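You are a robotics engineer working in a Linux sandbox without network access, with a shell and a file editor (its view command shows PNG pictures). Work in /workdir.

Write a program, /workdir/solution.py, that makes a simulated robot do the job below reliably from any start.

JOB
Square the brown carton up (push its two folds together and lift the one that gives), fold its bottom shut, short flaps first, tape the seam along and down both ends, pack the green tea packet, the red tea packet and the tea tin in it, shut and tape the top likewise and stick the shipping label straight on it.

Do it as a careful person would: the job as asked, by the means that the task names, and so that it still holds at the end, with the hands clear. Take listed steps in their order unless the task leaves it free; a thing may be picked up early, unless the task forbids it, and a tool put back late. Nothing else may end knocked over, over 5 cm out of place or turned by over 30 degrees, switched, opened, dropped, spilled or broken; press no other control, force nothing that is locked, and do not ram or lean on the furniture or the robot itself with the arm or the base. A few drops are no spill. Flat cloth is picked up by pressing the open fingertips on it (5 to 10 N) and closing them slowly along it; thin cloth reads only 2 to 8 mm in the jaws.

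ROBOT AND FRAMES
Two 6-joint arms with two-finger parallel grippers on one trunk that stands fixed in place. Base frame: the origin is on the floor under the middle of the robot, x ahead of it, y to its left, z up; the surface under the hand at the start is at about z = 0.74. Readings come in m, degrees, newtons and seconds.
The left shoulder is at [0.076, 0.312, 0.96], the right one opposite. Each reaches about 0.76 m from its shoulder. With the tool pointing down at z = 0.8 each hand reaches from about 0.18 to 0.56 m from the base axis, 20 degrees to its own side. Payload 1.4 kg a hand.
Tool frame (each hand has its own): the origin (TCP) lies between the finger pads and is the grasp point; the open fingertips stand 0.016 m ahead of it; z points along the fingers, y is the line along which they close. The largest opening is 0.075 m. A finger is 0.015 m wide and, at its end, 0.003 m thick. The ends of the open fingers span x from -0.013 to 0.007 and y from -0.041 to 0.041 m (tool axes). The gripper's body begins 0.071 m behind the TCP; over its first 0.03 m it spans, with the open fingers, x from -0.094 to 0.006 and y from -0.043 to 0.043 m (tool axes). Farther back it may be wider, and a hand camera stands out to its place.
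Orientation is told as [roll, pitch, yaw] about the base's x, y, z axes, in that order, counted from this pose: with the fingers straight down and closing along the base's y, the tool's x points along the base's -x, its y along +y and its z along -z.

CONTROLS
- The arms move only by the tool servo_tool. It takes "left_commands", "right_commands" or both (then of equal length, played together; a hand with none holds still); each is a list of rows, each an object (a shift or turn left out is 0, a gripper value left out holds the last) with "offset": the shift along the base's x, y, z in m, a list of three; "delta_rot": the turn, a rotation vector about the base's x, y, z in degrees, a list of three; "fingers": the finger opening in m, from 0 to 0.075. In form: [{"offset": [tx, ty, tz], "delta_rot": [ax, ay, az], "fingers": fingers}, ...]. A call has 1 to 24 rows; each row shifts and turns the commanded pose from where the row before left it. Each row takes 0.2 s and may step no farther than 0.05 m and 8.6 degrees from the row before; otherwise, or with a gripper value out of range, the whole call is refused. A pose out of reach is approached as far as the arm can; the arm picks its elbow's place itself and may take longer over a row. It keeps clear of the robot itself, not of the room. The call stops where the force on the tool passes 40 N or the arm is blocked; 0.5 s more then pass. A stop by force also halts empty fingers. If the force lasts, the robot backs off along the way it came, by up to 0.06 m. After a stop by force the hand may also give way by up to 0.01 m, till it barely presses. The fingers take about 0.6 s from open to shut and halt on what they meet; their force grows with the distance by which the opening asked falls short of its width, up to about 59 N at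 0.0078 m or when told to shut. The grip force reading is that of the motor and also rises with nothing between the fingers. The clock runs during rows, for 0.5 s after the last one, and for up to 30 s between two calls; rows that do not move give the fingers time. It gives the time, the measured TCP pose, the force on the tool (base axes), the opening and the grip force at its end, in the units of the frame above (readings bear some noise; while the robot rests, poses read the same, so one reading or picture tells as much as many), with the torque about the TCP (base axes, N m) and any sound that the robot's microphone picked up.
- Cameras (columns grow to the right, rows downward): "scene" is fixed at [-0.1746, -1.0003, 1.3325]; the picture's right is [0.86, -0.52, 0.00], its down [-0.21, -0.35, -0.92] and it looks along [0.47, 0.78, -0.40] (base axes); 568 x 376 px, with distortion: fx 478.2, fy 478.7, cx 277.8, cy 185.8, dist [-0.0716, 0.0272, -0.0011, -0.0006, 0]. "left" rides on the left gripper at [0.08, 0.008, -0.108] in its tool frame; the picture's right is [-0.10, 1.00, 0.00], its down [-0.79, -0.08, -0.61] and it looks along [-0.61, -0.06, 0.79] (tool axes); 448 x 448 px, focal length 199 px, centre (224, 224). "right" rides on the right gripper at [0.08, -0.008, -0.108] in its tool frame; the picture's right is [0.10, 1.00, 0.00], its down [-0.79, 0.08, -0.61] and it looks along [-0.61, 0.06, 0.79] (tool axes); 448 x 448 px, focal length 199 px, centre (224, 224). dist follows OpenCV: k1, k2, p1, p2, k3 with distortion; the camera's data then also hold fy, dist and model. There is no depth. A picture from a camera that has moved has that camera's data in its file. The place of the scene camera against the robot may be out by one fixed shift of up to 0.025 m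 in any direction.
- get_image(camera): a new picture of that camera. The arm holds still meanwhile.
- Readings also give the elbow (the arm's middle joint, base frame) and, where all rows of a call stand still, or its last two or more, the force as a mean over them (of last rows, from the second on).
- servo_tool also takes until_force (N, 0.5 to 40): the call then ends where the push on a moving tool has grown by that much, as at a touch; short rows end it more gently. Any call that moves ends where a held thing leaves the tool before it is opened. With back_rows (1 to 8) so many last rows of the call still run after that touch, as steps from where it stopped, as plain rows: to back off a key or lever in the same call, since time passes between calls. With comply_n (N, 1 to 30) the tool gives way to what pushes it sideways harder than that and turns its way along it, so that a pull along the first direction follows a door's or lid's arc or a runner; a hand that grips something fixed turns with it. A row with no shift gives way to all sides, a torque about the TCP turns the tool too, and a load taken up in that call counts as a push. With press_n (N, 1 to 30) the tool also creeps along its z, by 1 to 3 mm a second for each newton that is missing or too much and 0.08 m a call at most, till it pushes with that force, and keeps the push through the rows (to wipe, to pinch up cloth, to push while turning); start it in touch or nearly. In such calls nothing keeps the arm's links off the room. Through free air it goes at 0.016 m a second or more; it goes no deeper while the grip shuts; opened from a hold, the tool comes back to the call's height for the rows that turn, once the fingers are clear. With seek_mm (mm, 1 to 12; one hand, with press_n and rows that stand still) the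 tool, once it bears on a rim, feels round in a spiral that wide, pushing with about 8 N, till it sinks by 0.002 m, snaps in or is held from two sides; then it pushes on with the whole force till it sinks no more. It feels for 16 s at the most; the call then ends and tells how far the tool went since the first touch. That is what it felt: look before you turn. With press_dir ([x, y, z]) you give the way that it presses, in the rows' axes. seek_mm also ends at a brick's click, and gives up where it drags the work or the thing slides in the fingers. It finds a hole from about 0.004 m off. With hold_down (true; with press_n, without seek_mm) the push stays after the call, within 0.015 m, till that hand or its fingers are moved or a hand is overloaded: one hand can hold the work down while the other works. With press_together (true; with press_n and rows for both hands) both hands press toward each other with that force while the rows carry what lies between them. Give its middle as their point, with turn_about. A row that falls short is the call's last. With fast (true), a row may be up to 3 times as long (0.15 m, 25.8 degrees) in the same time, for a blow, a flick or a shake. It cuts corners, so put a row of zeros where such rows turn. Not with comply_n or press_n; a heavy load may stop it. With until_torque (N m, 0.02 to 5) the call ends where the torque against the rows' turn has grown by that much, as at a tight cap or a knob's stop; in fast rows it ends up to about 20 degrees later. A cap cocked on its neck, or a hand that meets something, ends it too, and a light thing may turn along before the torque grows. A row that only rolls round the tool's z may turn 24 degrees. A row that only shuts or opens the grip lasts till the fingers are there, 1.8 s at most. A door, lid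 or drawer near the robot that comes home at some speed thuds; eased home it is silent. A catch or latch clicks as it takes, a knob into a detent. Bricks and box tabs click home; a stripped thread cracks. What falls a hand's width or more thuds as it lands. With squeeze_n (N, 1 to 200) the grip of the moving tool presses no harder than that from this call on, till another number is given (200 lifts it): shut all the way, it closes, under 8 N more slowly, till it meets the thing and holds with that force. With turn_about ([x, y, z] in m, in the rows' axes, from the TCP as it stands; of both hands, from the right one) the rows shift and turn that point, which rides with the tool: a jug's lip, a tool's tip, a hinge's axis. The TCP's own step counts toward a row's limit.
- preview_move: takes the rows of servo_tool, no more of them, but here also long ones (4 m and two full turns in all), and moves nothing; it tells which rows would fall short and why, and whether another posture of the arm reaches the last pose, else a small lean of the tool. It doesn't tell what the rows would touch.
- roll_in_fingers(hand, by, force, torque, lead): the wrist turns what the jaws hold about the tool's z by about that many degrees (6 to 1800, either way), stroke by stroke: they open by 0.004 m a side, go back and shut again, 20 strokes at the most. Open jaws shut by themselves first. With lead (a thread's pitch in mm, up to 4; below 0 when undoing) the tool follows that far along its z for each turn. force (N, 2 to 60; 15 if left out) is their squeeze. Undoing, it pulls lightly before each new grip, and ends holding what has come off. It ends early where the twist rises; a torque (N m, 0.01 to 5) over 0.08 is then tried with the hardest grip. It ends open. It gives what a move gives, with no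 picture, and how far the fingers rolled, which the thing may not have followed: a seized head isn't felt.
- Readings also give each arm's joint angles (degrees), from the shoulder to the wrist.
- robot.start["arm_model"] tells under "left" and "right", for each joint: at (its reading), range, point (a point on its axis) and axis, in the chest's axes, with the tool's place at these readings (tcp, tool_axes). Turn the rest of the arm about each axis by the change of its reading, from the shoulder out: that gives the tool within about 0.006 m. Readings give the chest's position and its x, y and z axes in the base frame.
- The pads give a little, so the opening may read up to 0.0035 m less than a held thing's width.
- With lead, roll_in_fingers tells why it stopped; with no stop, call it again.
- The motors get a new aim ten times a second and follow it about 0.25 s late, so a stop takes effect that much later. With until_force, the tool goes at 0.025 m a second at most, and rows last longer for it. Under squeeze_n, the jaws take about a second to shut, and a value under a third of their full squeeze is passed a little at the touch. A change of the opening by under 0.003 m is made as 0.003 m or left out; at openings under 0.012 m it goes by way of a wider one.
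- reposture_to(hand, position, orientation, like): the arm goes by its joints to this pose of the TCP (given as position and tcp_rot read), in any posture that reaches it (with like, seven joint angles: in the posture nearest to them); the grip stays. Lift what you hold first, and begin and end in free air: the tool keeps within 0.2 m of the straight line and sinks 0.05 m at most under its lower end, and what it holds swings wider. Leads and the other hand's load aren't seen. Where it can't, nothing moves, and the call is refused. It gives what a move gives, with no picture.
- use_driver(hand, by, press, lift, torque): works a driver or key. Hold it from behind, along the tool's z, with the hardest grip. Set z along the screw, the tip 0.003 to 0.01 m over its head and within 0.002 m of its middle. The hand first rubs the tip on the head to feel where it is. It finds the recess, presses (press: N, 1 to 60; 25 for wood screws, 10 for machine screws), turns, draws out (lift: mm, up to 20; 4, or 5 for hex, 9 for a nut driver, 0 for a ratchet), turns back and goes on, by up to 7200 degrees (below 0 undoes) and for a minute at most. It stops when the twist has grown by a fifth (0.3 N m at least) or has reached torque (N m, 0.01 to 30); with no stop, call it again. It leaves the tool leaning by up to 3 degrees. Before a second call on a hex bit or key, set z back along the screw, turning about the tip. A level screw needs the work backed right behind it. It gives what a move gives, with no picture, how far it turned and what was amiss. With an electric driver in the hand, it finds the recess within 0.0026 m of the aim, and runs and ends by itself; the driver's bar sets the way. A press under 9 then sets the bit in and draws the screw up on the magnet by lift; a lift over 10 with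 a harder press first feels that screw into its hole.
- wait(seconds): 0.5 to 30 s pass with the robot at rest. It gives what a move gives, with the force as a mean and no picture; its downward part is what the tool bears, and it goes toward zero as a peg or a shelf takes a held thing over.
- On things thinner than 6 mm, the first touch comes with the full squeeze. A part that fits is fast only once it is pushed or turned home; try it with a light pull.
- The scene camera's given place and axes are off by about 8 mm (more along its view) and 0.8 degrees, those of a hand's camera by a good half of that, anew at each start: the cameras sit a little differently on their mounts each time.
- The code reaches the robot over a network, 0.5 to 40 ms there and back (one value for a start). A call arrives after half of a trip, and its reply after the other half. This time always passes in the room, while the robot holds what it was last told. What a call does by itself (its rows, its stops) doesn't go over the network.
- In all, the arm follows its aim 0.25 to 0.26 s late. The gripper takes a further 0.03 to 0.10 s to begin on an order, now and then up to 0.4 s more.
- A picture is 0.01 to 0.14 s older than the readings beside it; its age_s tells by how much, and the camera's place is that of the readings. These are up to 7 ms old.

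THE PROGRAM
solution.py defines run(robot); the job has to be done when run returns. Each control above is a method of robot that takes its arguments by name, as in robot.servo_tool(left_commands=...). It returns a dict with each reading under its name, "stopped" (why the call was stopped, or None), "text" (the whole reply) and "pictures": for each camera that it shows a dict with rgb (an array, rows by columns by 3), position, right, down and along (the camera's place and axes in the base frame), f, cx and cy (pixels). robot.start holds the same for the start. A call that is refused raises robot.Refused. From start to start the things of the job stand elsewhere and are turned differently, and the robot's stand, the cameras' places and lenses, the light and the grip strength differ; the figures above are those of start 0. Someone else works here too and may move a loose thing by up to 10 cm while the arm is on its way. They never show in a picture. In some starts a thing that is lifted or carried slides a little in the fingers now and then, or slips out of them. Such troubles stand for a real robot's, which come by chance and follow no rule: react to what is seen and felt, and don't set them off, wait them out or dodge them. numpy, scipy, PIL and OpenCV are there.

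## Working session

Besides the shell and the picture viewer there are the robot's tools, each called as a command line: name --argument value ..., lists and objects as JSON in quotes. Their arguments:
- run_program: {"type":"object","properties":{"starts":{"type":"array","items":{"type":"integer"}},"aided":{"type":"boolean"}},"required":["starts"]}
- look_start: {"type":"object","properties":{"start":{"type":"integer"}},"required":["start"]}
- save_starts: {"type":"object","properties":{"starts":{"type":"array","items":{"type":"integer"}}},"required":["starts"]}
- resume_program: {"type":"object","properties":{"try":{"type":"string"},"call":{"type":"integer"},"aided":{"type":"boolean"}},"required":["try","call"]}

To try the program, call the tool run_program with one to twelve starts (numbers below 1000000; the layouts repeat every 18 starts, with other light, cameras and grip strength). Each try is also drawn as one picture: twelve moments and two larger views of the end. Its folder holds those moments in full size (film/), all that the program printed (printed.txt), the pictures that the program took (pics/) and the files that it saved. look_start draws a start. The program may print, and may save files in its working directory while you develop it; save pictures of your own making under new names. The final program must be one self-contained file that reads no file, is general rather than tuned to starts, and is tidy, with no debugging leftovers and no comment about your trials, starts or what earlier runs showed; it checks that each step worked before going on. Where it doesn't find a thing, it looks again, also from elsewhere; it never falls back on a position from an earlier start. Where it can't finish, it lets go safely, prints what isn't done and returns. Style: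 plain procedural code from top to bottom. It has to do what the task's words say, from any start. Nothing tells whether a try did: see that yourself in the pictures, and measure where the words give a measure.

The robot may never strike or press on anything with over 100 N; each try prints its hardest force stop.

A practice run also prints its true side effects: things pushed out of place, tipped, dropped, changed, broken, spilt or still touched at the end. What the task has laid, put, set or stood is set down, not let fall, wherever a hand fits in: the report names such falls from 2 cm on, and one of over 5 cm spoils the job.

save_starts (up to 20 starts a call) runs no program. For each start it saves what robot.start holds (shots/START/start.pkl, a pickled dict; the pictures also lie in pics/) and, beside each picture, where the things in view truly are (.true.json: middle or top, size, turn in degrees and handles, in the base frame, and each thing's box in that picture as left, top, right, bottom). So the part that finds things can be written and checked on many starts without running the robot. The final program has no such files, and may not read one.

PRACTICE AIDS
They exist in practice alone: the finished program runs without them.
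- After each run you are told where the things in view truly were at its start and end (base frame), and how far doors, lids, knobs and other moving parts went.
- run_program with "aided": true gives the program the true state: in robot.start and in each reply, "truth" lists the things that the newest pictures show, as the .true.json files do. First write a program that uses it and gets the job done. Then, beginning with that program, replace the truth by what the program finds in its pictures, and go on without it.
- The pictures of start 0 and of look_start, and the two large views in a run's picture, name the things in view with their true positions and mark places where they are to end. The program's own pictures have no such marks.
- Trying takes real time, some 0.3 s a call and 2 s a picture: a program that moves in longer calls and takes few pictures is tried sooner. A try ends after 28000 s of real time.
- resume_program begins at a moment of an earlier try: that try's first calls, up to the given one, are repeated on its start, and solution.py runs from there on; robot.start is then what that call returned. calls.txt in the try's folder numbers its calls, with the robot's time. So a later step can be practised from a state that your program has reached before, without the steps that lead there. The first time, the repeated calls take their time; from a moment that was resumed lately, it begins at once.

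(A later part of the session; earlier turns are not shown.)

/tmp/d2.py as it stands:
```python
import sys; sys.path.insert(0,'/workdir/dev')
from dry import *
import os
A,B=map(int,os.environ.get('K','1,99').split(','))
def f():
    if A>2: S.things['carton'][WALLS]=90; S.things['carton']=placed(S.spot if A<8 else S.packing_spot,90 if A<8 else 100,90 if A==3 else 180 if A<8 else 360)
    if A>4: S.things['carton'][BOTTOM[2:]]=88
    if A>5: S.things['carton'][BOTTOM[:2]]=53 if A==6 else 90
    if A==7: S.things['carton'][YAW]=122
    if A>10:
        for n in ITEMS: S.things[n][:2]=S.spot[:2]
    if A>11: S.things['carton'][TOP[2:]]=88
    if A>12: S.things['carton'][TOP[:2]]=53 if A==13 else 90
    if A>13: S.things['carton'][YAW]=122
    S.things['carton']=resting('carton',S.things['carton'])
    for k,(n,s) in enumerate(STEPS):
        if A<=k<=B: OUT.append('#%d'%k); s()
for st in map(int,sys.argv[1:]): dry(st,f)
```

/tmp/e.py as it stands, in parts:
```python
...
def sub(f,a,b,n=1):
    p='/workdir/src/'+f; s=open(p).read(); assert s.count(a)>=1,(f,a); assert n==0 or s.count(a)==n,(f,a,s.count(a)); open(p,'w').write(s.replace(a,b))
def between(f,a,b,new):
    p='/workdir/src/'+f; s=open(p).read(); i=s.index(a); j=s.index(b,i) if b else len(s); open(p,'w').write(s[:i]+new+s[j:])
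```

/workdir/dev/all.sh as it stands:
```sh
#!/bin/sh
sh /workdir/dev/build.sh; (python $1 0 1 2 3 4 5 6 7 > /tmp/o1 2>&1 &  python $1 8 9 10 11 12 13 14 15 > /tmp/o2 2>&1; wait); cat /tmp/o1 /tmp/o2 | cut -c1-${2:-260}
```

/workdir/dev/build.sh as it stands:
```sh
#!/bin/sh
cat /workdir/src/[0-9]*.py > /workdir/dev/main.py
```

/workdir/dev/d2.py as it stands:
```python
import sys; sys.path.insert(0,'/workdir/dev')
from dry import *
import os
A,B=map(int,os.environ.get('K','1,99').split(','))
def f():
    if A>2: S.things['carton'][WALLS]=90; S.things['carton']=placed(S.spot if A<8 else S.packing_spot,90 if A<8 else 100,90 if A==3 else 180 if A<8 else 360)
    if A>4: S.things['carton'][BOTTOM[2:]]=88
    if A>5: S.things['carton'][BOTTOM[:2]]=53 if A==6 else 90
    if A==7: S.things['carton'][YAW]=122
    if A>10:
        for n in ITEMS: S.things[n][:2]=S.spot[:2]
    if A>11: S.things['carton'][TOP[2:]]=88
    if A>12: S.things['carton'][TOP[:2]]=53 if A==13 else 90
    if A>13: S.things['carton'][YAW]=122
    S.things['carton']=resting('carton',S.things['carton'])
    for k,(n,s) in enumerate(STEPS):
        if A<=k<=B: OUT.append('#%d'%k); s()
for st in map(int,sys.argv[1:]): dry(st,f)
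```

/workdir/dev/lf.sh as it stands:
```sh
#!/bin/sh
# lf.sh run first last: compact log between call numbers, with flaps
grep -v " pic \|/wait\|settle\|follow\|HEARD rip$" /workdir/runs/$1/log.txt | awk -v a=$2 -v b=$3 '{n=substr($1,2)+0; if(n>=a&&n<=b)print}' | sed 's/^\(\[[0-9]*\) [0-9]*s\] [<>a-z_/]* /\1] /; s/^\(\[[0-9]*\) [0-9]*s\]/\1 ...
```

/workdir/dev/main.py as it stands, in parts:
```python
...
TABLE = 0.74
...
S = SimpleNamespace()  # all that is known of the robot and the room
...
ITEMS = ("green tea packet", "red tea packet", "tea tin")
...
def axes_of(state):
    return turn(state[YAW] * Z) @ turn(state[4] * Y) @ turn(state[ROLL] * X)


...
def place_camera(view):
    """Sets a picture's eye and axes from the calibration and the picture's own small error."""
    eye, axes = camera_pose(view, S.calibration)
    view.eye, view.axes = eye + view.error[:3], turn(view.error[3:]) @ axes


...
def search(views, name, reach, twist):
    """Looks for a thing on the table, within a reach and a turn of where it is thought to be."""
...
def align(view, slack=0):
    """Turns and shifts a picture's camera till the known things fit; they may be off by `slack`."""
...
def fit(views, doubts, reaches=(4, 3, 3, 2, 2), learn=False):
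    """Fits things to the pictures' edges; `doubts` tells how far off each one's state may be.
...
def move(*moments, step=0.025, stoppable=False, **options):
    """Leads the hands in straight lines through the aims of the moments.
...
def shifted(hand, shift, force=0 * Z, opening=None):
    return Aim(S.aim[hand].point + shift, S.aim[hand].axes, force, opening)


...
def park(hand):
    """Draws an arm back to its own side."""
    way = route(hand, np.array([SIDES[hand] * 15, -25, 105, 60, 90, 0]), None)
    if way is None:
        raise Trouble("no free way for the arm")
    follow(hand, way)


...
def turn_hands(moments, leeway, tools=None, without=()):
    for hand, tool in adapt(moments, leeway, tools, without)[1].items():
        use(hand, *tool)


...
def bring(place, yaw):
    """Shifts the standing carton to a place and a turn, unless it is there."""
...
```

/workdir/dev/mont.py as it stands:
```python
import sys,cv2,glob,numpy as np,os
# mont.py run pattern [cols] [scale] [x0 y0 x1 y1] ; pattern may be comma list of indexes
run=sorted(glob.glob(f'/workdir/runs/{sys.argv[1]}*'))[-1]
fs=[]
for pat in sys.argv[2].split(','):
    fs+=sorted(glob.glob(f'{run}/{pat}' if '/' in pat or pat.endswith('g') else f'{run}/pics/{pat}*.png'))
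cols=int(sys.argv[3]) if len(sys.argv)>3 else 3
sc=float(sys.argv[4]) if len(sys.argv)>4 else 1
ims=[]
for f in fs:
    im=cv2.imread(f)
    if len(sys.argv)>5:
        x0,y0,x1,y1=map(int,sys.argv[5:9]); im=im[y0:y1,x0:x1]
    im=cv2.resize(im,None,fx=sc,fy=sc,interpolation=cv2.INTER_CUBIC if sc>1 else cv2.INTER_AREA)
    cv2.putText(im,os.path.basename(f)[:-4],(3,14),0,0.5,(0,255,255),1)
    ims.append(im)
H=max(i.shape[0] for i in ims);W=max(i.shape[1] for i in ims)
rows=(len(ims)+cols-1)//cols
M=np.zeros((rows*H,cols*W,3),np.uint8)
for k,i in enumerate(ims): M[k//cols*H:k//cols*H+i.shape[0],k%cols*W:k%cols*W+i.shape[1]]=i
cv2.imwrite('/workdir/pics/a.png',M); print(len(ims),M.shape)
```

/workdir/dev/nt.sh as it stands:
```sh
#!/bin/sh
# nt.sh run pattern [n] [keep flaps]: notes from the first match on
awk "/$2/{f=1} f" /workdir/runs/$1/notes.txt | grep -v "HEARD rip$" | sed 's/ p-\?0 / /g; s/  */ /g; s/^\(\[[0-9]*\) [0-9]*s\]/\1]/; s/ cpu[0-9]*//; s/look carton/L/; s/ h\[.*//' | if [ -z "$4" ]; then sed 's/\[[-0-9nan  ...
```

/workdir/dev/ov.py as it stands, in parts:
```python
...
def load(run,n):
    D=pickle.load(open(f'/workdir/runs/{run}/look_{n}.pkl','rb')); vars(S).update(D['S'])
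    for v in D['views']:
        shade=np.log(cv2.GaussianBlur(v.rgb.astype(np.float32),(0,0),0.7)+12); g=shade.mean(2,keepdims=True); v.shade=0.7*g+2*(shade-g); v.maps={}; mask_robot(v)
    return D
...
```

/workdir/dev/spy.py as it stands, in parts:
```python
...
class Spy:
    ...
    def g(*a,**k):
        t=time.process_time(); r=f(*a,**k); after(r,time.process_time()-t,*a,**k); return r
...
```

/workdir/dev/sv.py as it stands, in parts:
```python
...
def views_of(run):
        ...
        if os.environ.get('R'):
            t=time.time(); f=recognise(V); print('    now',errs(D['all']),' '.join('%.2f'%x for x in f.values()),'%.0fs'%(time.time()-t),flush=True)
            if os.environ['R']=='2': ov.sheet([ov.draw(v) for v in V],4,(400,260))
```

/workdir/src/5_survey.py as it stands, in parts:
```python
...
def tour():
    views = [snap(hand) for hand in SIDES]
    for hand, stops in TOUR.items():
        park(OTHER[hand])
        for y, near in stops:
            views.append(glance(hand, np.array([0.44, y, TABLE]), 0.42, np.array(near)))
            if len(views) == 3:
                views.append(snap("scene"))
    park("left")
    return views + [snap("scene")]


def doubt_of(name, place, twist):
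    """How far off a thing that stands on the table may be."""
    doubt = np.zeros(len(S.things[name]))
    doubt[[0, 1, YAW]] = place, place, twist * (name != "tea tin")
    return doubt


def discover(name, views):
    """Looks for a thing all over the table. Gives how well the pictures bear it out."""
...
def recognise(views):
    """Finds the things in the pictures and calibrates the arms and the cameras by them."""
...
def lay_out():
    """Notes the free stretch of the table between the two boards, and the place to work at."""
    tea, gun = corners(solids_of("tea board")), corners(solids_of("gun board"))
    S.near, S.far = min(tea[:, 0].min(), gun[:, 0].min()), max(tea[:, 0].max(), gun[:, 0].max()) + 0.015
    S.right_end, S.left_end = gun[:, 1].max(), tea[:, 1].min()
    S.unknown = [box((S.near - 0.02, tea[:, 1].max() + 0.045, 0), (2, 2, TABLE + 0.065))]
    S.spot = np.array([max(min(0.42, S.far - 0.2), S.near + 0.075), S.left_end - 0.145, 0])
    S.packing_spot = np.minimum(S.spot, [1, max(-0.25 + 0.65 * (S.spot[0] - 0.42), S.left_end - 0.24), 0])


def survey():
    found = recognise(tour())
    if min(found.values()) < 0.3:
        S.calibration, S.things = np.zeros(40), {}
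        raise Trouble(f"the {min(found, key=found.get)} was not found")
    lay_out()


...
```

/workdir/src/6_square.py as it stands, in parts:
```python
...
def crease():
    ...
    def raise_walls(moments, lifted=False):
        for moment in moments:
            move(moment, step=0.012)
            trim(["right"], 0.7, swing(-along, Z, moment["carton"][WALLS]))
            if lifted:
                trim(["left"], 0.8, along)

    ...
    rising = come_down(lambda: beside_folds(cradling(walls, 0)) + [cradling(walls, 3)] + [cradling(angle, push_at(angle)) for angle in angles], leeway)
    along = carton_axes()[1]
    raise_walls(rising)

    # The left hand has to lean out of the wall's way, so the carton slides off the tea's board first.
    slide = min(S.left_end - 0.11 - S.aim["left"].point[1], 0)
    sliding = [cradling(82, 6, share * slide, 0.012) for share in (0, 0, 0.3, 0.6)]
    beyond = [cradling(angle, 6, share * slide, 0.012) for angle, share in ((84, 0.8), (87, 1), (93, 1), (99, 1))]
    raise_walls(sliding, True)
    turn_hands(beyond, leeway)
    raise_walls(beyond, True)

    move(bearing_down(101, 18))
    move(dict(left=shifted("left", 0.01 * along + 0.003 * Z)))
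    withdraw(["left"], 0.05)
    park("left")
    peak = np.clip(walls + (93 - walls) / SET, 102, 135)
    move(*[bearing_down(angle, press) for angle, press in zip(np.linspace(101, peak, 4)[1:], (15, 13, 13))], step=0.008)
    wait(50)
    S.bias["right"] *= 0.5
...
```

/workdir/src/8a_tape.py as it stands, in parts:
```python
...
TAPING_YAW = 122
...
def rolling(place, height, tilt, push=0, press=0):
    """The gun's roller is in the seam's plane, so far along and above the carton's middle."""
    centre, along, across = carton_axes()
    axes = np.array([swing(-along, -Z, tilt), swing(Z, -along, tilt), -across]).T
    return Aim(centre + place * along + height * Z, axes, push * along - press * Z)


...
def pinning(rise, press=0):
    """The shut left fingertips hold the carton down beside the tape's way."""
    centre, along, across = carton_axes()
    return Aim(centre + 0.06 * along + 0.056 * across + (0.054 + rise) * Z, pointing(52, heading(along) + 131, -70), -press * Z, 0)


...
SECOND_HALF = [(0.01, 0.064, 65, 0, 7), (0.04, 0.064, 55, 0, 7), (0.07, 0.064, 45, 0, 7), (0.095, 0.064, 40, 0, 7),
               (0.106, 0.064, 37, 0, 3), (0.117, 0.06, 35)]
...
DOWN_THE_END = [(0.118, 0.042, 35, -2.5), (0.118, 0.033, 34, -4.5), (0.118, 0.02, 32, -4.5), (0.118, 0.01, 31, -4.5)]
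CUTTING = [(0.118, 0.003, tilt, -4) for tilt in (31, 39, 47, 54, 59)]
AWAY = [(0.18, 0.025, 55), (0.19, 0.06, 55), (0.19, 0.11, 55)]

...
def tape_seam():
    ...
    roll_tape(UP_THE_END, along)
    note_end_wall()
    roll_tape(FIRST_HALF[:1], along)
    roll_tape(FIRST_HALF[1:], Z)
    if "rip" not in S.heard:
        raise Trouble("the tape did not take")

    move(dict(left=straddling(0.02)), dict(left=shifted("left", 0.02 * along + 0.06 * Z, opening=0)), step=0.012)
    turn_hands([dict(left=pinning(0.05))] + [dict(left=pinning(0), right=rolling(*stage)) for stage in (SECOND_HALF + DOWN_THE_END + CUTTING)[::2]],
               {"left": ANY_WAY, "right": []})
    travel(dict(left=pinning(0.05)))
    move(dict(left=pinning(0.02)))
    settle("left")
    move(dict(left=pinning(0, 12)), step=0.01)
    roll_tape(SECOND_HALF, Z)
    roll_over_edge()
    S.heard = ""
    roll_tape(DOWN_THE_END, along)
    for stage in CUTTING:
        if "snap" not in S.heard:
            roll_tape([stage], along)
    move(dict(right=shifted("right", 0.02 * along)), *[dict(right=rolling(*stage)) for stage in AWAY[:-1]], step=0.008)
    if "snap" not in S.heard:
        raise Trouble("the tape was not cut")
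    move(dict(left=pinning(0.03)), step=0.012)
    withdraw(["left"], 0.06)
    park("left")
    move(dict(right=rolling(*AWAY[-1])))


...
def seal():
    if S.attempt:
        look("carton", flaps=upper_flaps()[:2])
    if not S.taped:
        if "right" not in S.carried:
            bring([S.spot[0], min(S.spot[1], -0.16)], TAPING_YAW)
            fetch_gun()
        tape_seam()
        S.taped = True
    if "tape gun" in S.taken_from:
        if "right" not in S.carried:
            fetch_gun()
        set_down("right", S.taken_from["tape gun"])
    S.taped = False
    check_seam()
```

View /workdir/pics/a.png

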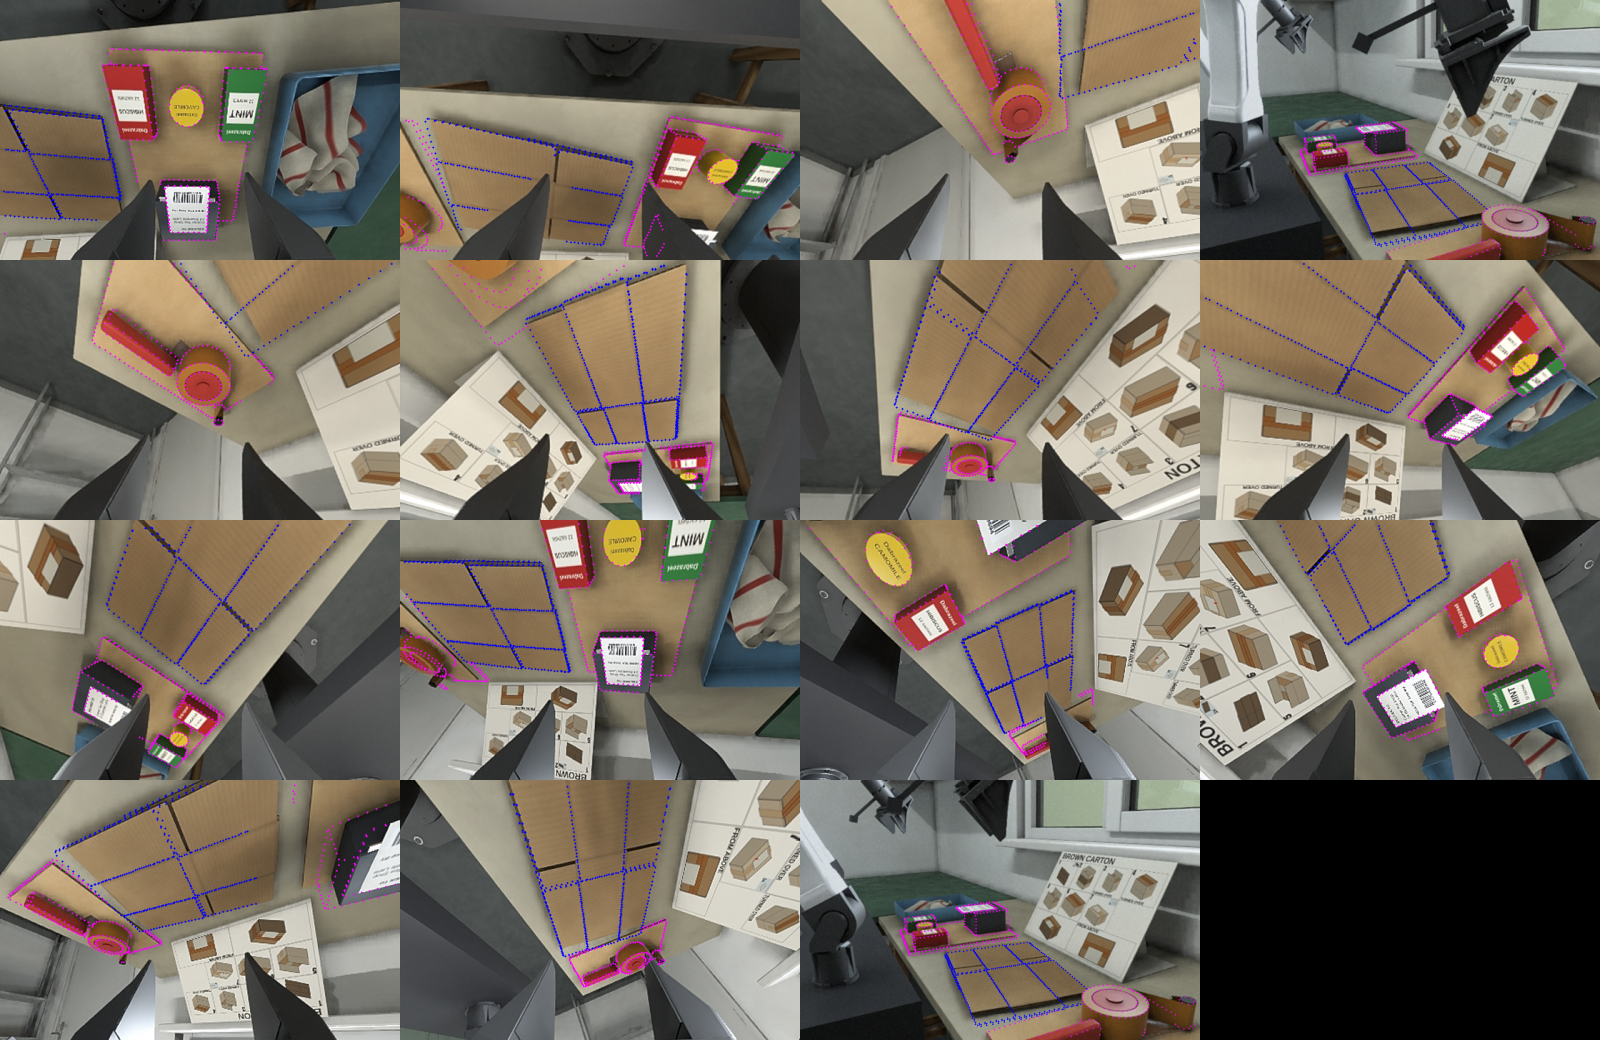

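```bash
cd /workdir && cat dev/e.py; ls -d runs/*/ | wc -l; ls runs/*/state_*_1.pkl | cut -d/ -f2 | tr '\n' ' '; cat > /tmp/ed.py <<'E'
import sys; sys.path.insert(0,'/workdir/dev')
from e import *
between('5_survey.py','    for slack in (0.015, 0):','def lay_out','''    for slack in (0.015, 0.004, 0):
        for view in views:
            align(view, slack)
        S.calibration, S.information = unlearned
        found, _ = fit(views, {name: doubt_of(name, 0.05, 10) for name in S.things}, (6, 5, 4, 3, 3, 2), learn=True)
        if not slack:
            return found
        for view in views:
            view.error = np.zeros(6)
            place_camera(view)
        for name in ("carton", "feeder", "tape gun") + ITEMS:
            discover(name, views)
        for board, name, offset in (("tea board", "feeder", [-0.07, 0, 0]), ("gun board", "tape gun", [-0.14, 0.048, 0])):
            state = S.things[name]
            S.things[board] = np.r_[(state[:3] + axes_of(state) @ offset)[:2], TABLE, state[3:]]
            search(views, board, 0.045, 12)


''')
E
python /tmp/ed.py; sh dev/build.sh; sed -i "s|'%.0fs'%(time.time()-t),flush=True)|'%.0fs'%(time.time()-t),'stray',' '.join('%.0f'%np.sqrt(np.mean((v.error/PICTURE_DOUBT)**2)) for v in V),flush=True)|" dev/sv.py; R=1 python dev/sv.py 062_start35
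```

```text
import re
def sub(f,a,b,n=1):
    p='/workdir/src/'+f; s=open(p).read(); assert s.count(a)>=1,(f,a); assert n==0 or s.count(a)==n,(f,a,s.count(a)); open(p,'w').write(s.replace(a,b))
def between(f,a,b,new):
    p='/workdir/src/'+f; s=open(p).read(); i=s.index(a); j=s.index(b,i) if b else len(s); open(p,'w').write(s[:i]+new+s[j:])
105
053_start4 053_start5 054_start0 054_start1 054_start5 054_start6 062_start18 062_start20 062_start21 062_start22 062_start25 062_start28 062_start31 062_start32 062_start34 062_start35 062_start35 15 was carto[-5 21] tea t[-14 -21] feede[-14 -21] tape [ 8 22]
    now carto[-4 4] tea t[-5 2] feede[-6 2] tape [6 5] 0.48 0.66 0.63 0.58 0.68 0.63 0.72 0.77 27s stray 0 1 0 0 0 0 0 1 1 0 1 0 1 0 0
```

```bash
cd /workdir && (OMP_NUM_THREADS=1 R=1 python dev/sv.py 053_start4 053_start5 054_start0 054_start1 054_start5 054_start6 062_start18 > /tmp/o1 2>&1 & OMP_NUM_THREADS=1 R=1 python dev/sv.py 062_start20 062_start21 062_start22 062_start25 062_start28 062_start31 062_start32 062_start34 > /tmp/o2 2>&1; wait); cat /tmp/o1 /tmp/o2 | grep -v was | cut -c1-200; cat dev/fake.py; python -c "
import pickle; L=pickle.load(open('/workdir/dev/layouts_old.pkl','rb')); print(L.keys(), L[0].keys())"
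```

```text
    now carto[6 2] tea t[5 1] feede[4 2] tape [16 3] 0.50 0.65 0.63 0.68 0.65 0.65 0.69 0.84 26s stray 1 1 1 0 1 1 0 1 0 0 1 1 0 1 0
    now carto[3 1] tea t[4 2] feede[4 2] tape [13 1] 0.50 0.69 0.64 0.68 0.72 0.67 0.77 0.85 26s stray 0 1 0 0 1 0 0 1 1 0 1 1 0 0 0
    now carto[-6 0] tea t[-5 0] feede[-5 -1] tape [-1 3] 0.46 0.65 0.62 0.68 0.69 0.62 0.80 0.84 26s stray 1 1 0 0 0 0 0 1 2 1 1 1 0 1 0
    now carto[-1 -4] tea t[ 4 -3] feede[ 3 -5] tape [4 0] 0.46 0.64 0.63 0.64 0.66 0.65 0.73 0.83 26s stray 0 1 1 0 0 1 0 1 1 1 1 1 1 1 0
    now carto[4 0] tea t[5 2] feede[5 2] tape [13 1] 0.49 0.69 0.67 0.69 0.72 0.66 0.76 0.84 26s stray 0 1 0 0 1 0 0 1 0 0 0 0 0 0 0
    now carto[-9 1] tea t[-8 -1] feede[-9 0] tape [-1 4] 0.51 0.72 0.69 0.61 0.65 0.68 0.76 0.78 27s stray 1 1 1 0 0 0 1 1 1 1 1 1 1 1 0
    now carto[-7 2] tea t[-7 2] feede[-8 1] tape [1 3] 0.48 0.68 0.64 0.69 0.72 0.65 0.80 0.83 25s stray 1 1 0 0 0 0 0 1 1 0 1 0 0 1 0
    now carto[ 3 -2] tea t[ 6 -2] feede[ 5 -4] tape [8 1] 0.45 0.60 0.59 0.63 0.61 0.63 0.71 0.82 26s stray 1 1 1 0 0 1 0 1 1 1 1 1 1 0 0
    now carto[-4 4] tea t[-6 3] feede[-6 4] tape [8 6] 0.55 0.69 0.69 0.65 0.69 0.67 0.71 0.80 27s stray 1 0 0 0 0 0 1 1 1 1 1 1 0 0 0
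    now carto[3 0] tea t[ 4 -1] feede[ 4 -1] tape [12 1] 0.48 0.66 0.61 0.62 0.61 0.61 0.67 0.84 26s stray 1 0 0 0 1 0 0 1 1 1 1 1 1 1 0
    now carto[-1 -3] tea t[ 1 -2] feede[ 0 -3] tape [ 7 -1] 0.48 0.70 0.69 0.65 0.58 0.70 0.75 0.82 27s stray 1 0 0 0 1 0 1 1 0 0 0 0 0 0 0
    now carto[-15 -6] tea t[-8 -5] feede[-8 -8] tape [-15 -3] 0.49 0.65 0.56 0.58 0.65 0.63 0.75 0.82 26s stray 1 1 1 0 1 0 0 1 0 1 1 0 0 0 0
    now carto[3 1] tea t[6 1] feede[ 6 -1] tape [10 3] 0.50 0.72 0.64 0.70 0.70 0.59 0.75 0.80 27s stray 0 1 0 0 1 0 0 1 1 1 1 1 0 1 0
    now carto[-1 5] tea t[-3 3] feede[-4 6] tape [14 5] 0.49 0.63 0.58 0.58 0.67 0.65 0.80 0.87 26s stray 1 1 0 0 1 0 0 1 1 0 0 1 1 0 0
    now carto[-11 -2] tea t[-10 -3] feede[-11 -2] tape [-1 -1] 0.52 0.69 0.71 0.66 0.76 0.65 0.76 0.82 25s stray 1 1 0 0 0 0 0 1 0 0 1 0 0 1 0
"""ideal robot for dry runs"""
import sys,pickle,numpy as np; sys.path.insert(0,'/workdir/dev')
import main as M
from main import *
np.set_printoptions(precision=3,suppress=True,linewidth=200)
class Fake:
    class Refused(Exception): pass
    def __init__(s,st):
        s.start=pickle.load(open(f'/workdir/shots/{st}/start.pkl','rb')); s.t=0; s.n=0; s.g={h:0.075 for h in SIDES}; s.P={}; s.w={}
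        for h in SIDES: s.P[h]=[np.array(s.start[h+'_position']),Rotation.from_euler('xyz',s.start[h+'_tcp_rot'],degrees=True).as_matrix()*[-1,1,-1]]
    def rep(s):
        s.n+=1; r=dict(t=s.t,stopped=None,text='',heard='rip snap')
        for h,(p,R) in s.P.items():
            r.update({h+'_position':p.tolist(),h+'_tcp_rot':Rotation.from_matrix(R*[-1,1,-1]).as_euler('xyz',degrees=True).tolist(),h+'_contact_force':[0,0,0],h+'_finger_gap':s.g[h]})
        return r
    def servo_tool(s,**k):
        for h in s.P:
            rows=k.get(h+'_commands',[]); assert len(rows)<=24
            for row in rows:
                assert np.linalg.norm(row['offset'])<=0.05 and np.linalg.norm(row['delta_rot'])<=8.6,row
                s.P[h]=[s.P[h][0]+row['offset'],turn(row['delta_rot'])@s.P[h][1]]; s.g[h]=row.get('fingers',s.g[h])
                if s.g[h]==0 and h in s.w: s.g[h]=s.w[h]
                elif s.g[h]>s.w.get(h,1): del s.w[h]
        s.t+=0.5+0.2*max(len(k.get(h+'_commands',[])) for h in s.P); return s.rep()
    def wait(s,seconds): s.t+=seconds; return s.rep()
    def get_image(s,camera):
        p=dict(s.start['pictures'][camera])
        if camera!='scene':
            t,R=s.P[camera]; a,b=S.mount[camera]; p['position']=t+R@a; p['right'],p['down'],p['along']=(R@b).T
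        return dict(pictures={camera:p})Traceback (most recent call last):
  File "<string>", line 2, in <module>
    import pickle; L=pickle.load(open('/workdir/dev/layouts_old.pkl','rb')); print(L.keys(), L[0].keys())
                     ~~~~~~~~~~~^^^^^^^^^^^^^^^^^^^^^^^^^^^^^^^^^^^^^^^^^^^
ModuleNotFoundError: No module named 'main'
```

```bash
cd /workdir && ls shots | tr '\n' ' '; cat > /tmp/mk.py <<'E'
import sys; sys.path.insert(0,'/workdir/dev')
from sv import *
L=pickle.load(open('/workdir/dev/layouts_old.pkl','rb'))
for run,st in(('062_start34',16),('062_start35',17)):
    V,D,done=views_of(run); recognise(V)
    T={k:v.copy() for k,v in S.things.items()}; g=T['tape gun']; g[:3]-=axes_of(g)@[0.228,-0.036,0]
    L[st]=dict(things=T,calibration=S.calibration.copy(),information=S.information.copy())
pickle.dump({k:{a:v[a] for a in('things','calibration','information')} for k,v in L.items()},open('/workdir/dev/layouts_old.pkl','wb'))
for st in L:
    T=L[st]['things']; print(st,' '.join('%s(%.0f %.0f %.0f)'%(n[:5],*(T[n][:2]*1000),T[n][5]) for n in ('carton','tea board','feeder','green tea packet','red tea packet','tea tin','gun board','tape gun')))
E
python /tmp/mk.py; sed -i 's/python $1 0 1 2 3 4 5 6 7 >/python $1 0 1 2 3 4 5 6 7 16 >/; s/python $1 8 9 10 11 12 13 14 15 >/python $1 8 9 10 11 12 13 14 15 17 >/' dev/all.sh; sed -i 's/    if min(found.values()) < 0.3:/    if min(found.values()) < 0.37:/' src/5_survey.py
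```

```text
0 1 10 11 12 13 14 15 16 17 2 3 4 5 6 7 8 9 0 carto(422 -215 89) tea b(472 163 -1) feede(542 161 -1) green(374 246 -1) red t(370 84 -1) tea t(372 165 -5) gun b(492 -508 8) tape (408 -533 9)
1 carto(446 -271 103) tea b(451 61 -1) feede(519 60 -1) green(352 143 -1) red t(349 -19 -1) tea t(351 62 -1) gun b(433 -601 -2) tape (346 -610 -1)
2 carto(426 -163 105) tea b(453 163 -0) feede(522 162 -0) green(354 244 -1) red t(352 82 -0) tea t(353 163 0) gun b(450 -488 -2) tape (362 -495 -2)
3 carto(404 -269 99) tea b(439 71 1) feede(509 71 0) green(338 151 0) red t(340 -12 1) tea t(340 69 8) gun b(444 -597 5) tape (358 -616 5)
4 carto(527 -356 78) tea b(576 -33 3) feede(646 -30 3) green(471 42 3) red t(480 -120 3) tea t(476 -39 4) gun b(593 -704 1) tape (506 -718 1)
5 carto(506 -192 97) tea b(483 152 0) feede(553 152 0) green(383 233 -0) red t(383 71 0) tea t(383 152 3) gun b(508 -498 4) tape (422 -515 4)
6 carto(375 -326 81) tea b(425 13 1) feede(495 14 2) green(323 91 2) red t(327 -71 1) tea t(326 10 2) gun b(443 -637 -1) tape (354 -647 -1)
7 carto(393 -217 72) tea b(389 115 -0) feede(459 115 -0) green(289 196 -0) red t(289 34 0) tea t(289 115 4) gun b(383 -551 0) tape (297 -565 2)
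8 carto(431 -210 84) tea b(498 155 -1) feede(567 154 -1) green(399 238 -1) red t(396 76 -1) tea t(398 157 0) gun b(490 -506 2) tape (403 -521 2)
9 carto(508 -295 95) tea b(529 49 172) feede(460 59 172) green(616 -45 -8) red t(640 116 -8) tea t(628 35 0) gun b(542 -604 7) tape (458 -628 8)
10 carto(426 -225 74) tea b(418 101 -4) feede(488 96 -4) green(325 189 -4) red t(313 27 -4) tea t(319 108 -10) gun b(424 -563 -5) tape (336 -567 -5)
11 carto(508 -214 96) tea b(519 113 2) feede(588 116 3) green(416 191 3) red t(422 28 2) tea t(419 109 5) gun b(546 -549 -2) tape (459 -557 -2)
12 carto(448 -278 96) tea b(418 71 4) feede(488 75 4) green(313 145 3) red t(324 -17 4) tea t(318 63 0) gun b(454 -593 0) tape (367 -605 1)
13 carto(379 -270 90) tea b(401 65 -0) feede(471 65 -0) green(302 147 -1) red t(301 -16 -0) tea t(302 65 0) gun b(398 -605 0) tape (311 -616 -0)
14 carto(532 -217 93) tea b(537 99 -2) feede(607 97 -2) green(440 185 -2) red t(435 22 -2) tea t(438 103 5) gun b(534 -549 -3) tape (447 -559 -2)
15 carto(430 -240 101) tea b(415 113 -1) feede(485 113 -1) green(316 196 -1) red t(315 33 -0) tea t(316 114 7) gun b(447 -556 5) tape (362 -578 6)
16 carto(388 -203 94) tea b(421 168 3) feede(491 172 4) green(316 243 3) red t(326 81 4) tea t(322 161 -6) gun b(425 -509 5) tape (340 -530 6)
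17 carto(427 -179 80) tea b(424 158 -5) feede(493 151 -5) green(332 248 -5) red t(317 86 -5) tea t(325 167 -3) gun b(435 -498 -3) tape (346 -506 -2)
```

```bash
cd /workdir && cat > /tmp/ed.py <<'E'
import sys; sys.path.insert(0,'/workdir/dev')
from e import *
sub('8a_tape.py','bring([S.spot[0], min(S.spot[1], -0.16)], TAPING_YAW)','bring(S.taping_spot, TAPING_YAW)')
sub('5_survey.py','''    S.packing_spot =''','''    S.taping_spot = np.minimum(S.spot, [1, max(-0.235, S.right_end + 0.17), 0])
    S.packing_spot =''')
sub('8a_tape.py','''    turn_hands([dict(left=pinning(0.05))] + [dict(left=pinning(0), right=rolling(*stage)) for stage in (SECOND_HALF + DOWN_THE_END + CUTTING)[::2]],
               {"left": ANY_WAY, "right": []})''','''    way = (SECOND_HALF + DOWN_THE_END + CUTTING)[::2] + AWAY
    turn_hands([dict(left=pinning(0.05))] + [dict(left=pinning(0), right=rolling(*stage)) for stage in way], {"left": ANY_WAY, "right": []})''')
sub('8a_tape.py','AWAY = [(0.18, 0.025, 55), (0.19, 0.06, 55), (0.19, 0.11, 55)]','AWAY = [(0.14, 0.003, 59), (0.17, 0.025, 59), (0.175, 0.06, 59), (0.175, 0.11, 59)]')
sub('8a_tape.py','''    move(dict(right=shifted("right", 0.02 * along)), *[dict(right=rolling(*stage)) for stage in AWAY[:-1]], step=0.008)
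''','''    move(*[dict(right=rolling(*stage)) for stage in AWAY], step=0.008)
''')
sub('8a_tape.py','''    park("left")
    move(dict(right=rolling(*AWAY[-1])))
''','''    park("left")
''')
E
python /tmp/ed.py;  K=6,6 sh dev/all.sh dev/d2.py 420 | sh dev/f.sh
```

```text
0 spot [420. -96.]
1 spot [ 420. -197.]
2 spot [420. -93.] #6 roll_tape:r[sp25 room72 arm1] roll_over_edge:r[sp25 room70 arm1]
3 spot [ 420. -186.]
4 spot [ 480. -297.] #6 carry:c12{} take:c10{4r:tape g-6(b6)} grip:r[sp19 room-4 arm165]
5 spot [ 420. -103.]
6 spot [ 420. -246.]
7 spot [ 370. -141.]
16 spot [414. -97.]
8 spot [ 420. -103.]
9 spot [ 425. -229.]
10 spot [ 412. -166.]
11 spot [ 424. -148.]
12 spot [ 420. -195.]
13 spot [ 382. -191.]
14 spot [ 439. -161.]
15 spot [ 420. -143.]
17 spot [ 419. -111.]
```

```bash
cd /workdir && cat > /tmp/ed.py <<'E'
import sys; sys.path.insert(0,'/workdir/dev')
from e import *
sub('8a_tape.py','AWAY = [(0.14, 0.003, 59), (0.17, 0.025, 59), (0.175, 0.06, 59), (0.175, 0.11, 59)]','AWAY = [(0.14, 0.003, 59), (0.175, 0.025, 58), (0.18, 0.06, 58), (0.18, 0.11, 58)]')
sub('6_square.py','''    raise_walls(sliding, True)
    turn_hands(beyond, leeway)
    raise_walls(beyond, True)
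''','''    for moments in (sliding, beyond):
        turn_hands(moments, leeway)
        raise_walls(moments, True)
''')
E
python /tmp/ed.py; sh dev/build.sh; K=1,5 python dev/d2.py 4 9 14 | sh dev/f.sh; sh dev/nt.sh 062_start22 . 30 | cut -c1-200
```

```text
4 spot [ 480. -297.] #1 drag_flat:c13{} #4 fold:c51{10l:carton-8(b7) 15r:sp4(j3)} #5 fold:c6{}
9 spot [ 425. -229.]
14 spot [ 439. -161.]
[0] === step 0 find the things
[44] === step 1 push the carton's folds together
[47] L 0.4 sr 0.47 (525 -359 746) r90 y77.4 w2.2  TRUE (523 -359 746) r90 y77.2 w2.0 
[47] adapt 10.6
[54] L 0.5 slr 0.42 (526 -358 747) r90 y77.3 w2.7  TRUE (523 -359 746) r90 y77.3 w2.0 
[65] L 0.5 slr 0.41 (472 -385 747) r90 y78.8 w2.6  TRUE (469 -386 746) r90 y78.8 w2.0 
[65] adapt 6.2
[71] L 0.6 slr 0.40 (474 -386 746) r90 y79.1 w2.3  TRUE (469 -386 746) r90 y78.8 w2.0 
[82] L 0.6 slr 0.37 (461 -394 747) r90 y85.7 w2.7  TRUE (458 -393 746) r90 y85.3 w2.0 
[88] L 0.6 slr 0.38 (461 -394 746) r90 y85.5 w2.4  TRUE (458 -393 746) r90 y85.3 w2.0 
[99] L 0.6 slr 0.37 (460 -395 746) r90 y86.0 w2.1  TRUE (455 -394 746) r90 y85.8 w2.0 
[105] L 0.4 slr 0.44 (458 -396 747) r90 y86.0 w2.6  TRUE (455 -394 746) r90 y85.8 w2.0 
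[131] L 0.5 slr 0.52 (462 -375 776) r90 y87.0 w26.1  TRUE (458 -374 776) r90 y86.3 w25.4 
[132] === step 2 square the carton up
[138] L 0.4 slr 0.40 (463 -374 775) r90 y87.3 w25.3  TRUE (458 -374 776) r90 y86.4 w25.4 
[152] PRINT Could not square the carton up: the left hand cannot reach.
[159] L 0.4 slr 0.49 (455 -349 783) r90 y89.0 w32.2  TRUE (453 -348 784) r90 y88.8 w32.1 
[159] adapt 41.2
[165] L 0.4 slr 0.57 (456 -349 784) r90 y89.1 w32.4  TRUE (453 -348 783) r90 y88.8 w32.1 
[181] STOP stopped in row 2 (left hand): the force on the tool passed its limit at 40 N (the readings are from after the 
[181] PRINT Could not square the carton up: the arm was stopped: stopped in row 2 (left hand): the force on the tool passed its limit at 40 N (the readings are 
[183] SHORT right hand : row 5 (row 5: joint 4 at its end (1 is at the shoulder); short by 0.012 m and 2.0 degrees)
[188] L 0.4 slr 0.30 (478 -396 786) r90 y105.3 w34.8  TRUE (471 -396 787) r90 y103.8 w35.1 
[194] L 0.4 slr 0.47 (478 -397 786) r90 y104.3 w34.9  TRUE (471 -396 787) r90 y103.9 w35.1 
[207] PRINT Could not square the carton up: the left hand cannot reach.
[209] FAILED
[210] end (453 -361 791) r90 y99.0 w39.3 
```

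```bash
cd /workdir && sh dev/lf.sh 062_start22 139 182 n 150; python dev/mont.py 062_start22 'film/0[0369]*,film/11*' 3 0.8
```

```text
[139] l [0 1 0]/1 [1 -1 1] r [1 2 2]/0 [-1 1 1] g70 (458 -374 776) r90 y86.4 w25.4 
[143] l [-4 6 1]/2 [-2 2 18] r [-3 1 0]/0 [-1 0 2] g70 (458 -374 775) r90 y86.3 w24.8 
[144] l [-5 -2 3]/2 [-2 4 8] r [1 -3 0]/1 [2 -9 2] g70 (462 -366 773) r90 y87.0 w22.8 
[145] l [-7 -5 4]/2 [-5 14 5] r [3 0 -1]/1 [2 -16 5] g71 (463 -365 777) r90 y87.4 w26.1 
[146] l [-7 -5 4]/2 [0 7 8] r [2 -1 2]/1 [2 -14 10] g71 (464 -353 795) r90 y87.5 w42.7 
[147] l [-7 -3 4]/2 [-4 10 7] r [0 -3 3]/0 [2 -12 12] g72 (464 -338 808) r90 y87.3 w58.2 
[148] l [-6 -3 3]/2 [3 -1 9] r [0 4 5]/2 [3 -8 11] g72 (465 -320 816) r90 p-1 y87.2 w74.2 
[149] l [-6 -2 3]/2 [-5 10 7] r [0 4 4]/2 [0 -6 10] g72 (466 -306 819) r90 p-1 y87.2 w85.1 
[150] l [0 -10 10]/2 [6 -6 -2] r [-5 0 1]/2 [-4 0 0] g70 (464 -312 818) r90 y85.1 w86.4 
[151] l [0 -11 10]/2 [-5 14 5] r [-3 -2 0]/1 [-1 -4 4] g70 (465 -313 818) r90 y84.9 w85.7 
[152] l [0 -3 -9]/2 [-2 10 8] r [1 0 0]/1 [-2 -2 0] g70 (468 -332 818) r90 y86.5 w82.7 
[152] ## PRINT Could not square the carton up: the left hand cannot reach.
[153] l [2 2 2]/3 [5 -6 3] r [-6 -10 -1]/2 [-5 2 -1] g70 (465 -337 818) r90 y85.3 w78.0 
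[154] l [-33 27 29]/4 [5 -5 -2] r [-8 -9 48]/1 [-4 2 -2] g70 (453 -348 785) r90 y88.8 w33.3 
[159] L 0.4 slr 0.49 (455 -349 783) r90 y89.0 w32.2  TRUE (453 -348 784) r90 y88.8 w32.1 
[159] ## adapt 41.2
[165] L 0.4 slr 0.57 (456 -349 784) r90 y89.1 w32.4  TRUE (453 -348 783) r90 y88.8 w32.1 
[166] l [-1 -2 6]/1 [0 0 2] r [-3 4 2]/1 [-1 1 1] g70 (453 -348 783) r90 y88.8 w32.1 
[170] l [0 -4 8]/1 [-4 4 19] r [-1 -2 0]/0 [-1 -1 1] g70 (453 -354 776) r90 y88.6 w25.3 
[171] l [1 -6 9]/2 [-7 10 16] r [1 -7 -2]/1 [2 -10 2] g70 (455 -355 778) r90 y88.3 w27.7 
[172] l [5 -6 11]/2 [-1 10 13] r [2 -2 2]/1 [-2 -14 9] g71 (456 -344 794) r90 y88.5 w42.5 
[173] l [6 -3 9]/2 [-3 9 15] r [0 18 9]/6 [3 -8 11] g70 (457 -318 812) r90 y88.4 w66.8 
[174] l [6 -2 9]/2 [-3 7 14] r [0 13 4]/4 [2 -9 10] g74 (457 -304 817) r90 y88.4 w77.9 
[175] l [7 -2 8]/2 [0 5 15] r [1 -5 2]/1 [0 -11 14] g74 (457 -302 817) r90 y88.4 w79.6 
[176] l [8 -3 5]/2 [1 5 -4] r [2 -5 0]/2 [-3 -5 5] g73 (458 -302 819) r90 p1 y88.9 w79.0 
[177] l [5 -4 4]/2 [2 7 -3] r [1 -4 0]/1 [3 -8 8] g73 (458 -301 819) r90 p1 y88.7 w79.2 
[178] l [-2 -1 3]/1 [-4 14 3] r [-1 -1 -1]/1 [-3 -4 5] g73 (455 -324 818) r90 y89.7 w79.9 
[179] l [1 -2 3]/0 [-2 15 6] r [0 -3 -1]/1 [-3 -3 4] g72 (456 -352 818) r90 y88.7 w79.5 
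[180] l [-9 -4 -4]/2 [-6 10 -1] r [-5 6 0]/2 [-4 0 2] g71 (449 -361 819) r90 y90.3 w88.0 
[181] ## STOP stopped in row 2 (left hand): the force on the tool passed its limit at 40 N (the readings are from after the 
[181] l [-10 7 -7]/5 [-4 6 1] r [-4 4 -1]/1 [3 -4 4] g70 (449 -371 818) r90 y89.8 w85.9 
[181] ## PRINT Could not square the carton up: the arm was stopped: stopped in row 2 (left hand): the force on the tool passed its limit at 40 N (the 
[182] l [0 14 -1]/1 [4 -6 0] r [0 -16 0]/1 [-7 3 -1] g70 (448 -373 818) r90 p1 y90.7 w72.0 
5 (640, 1536, 3)
```

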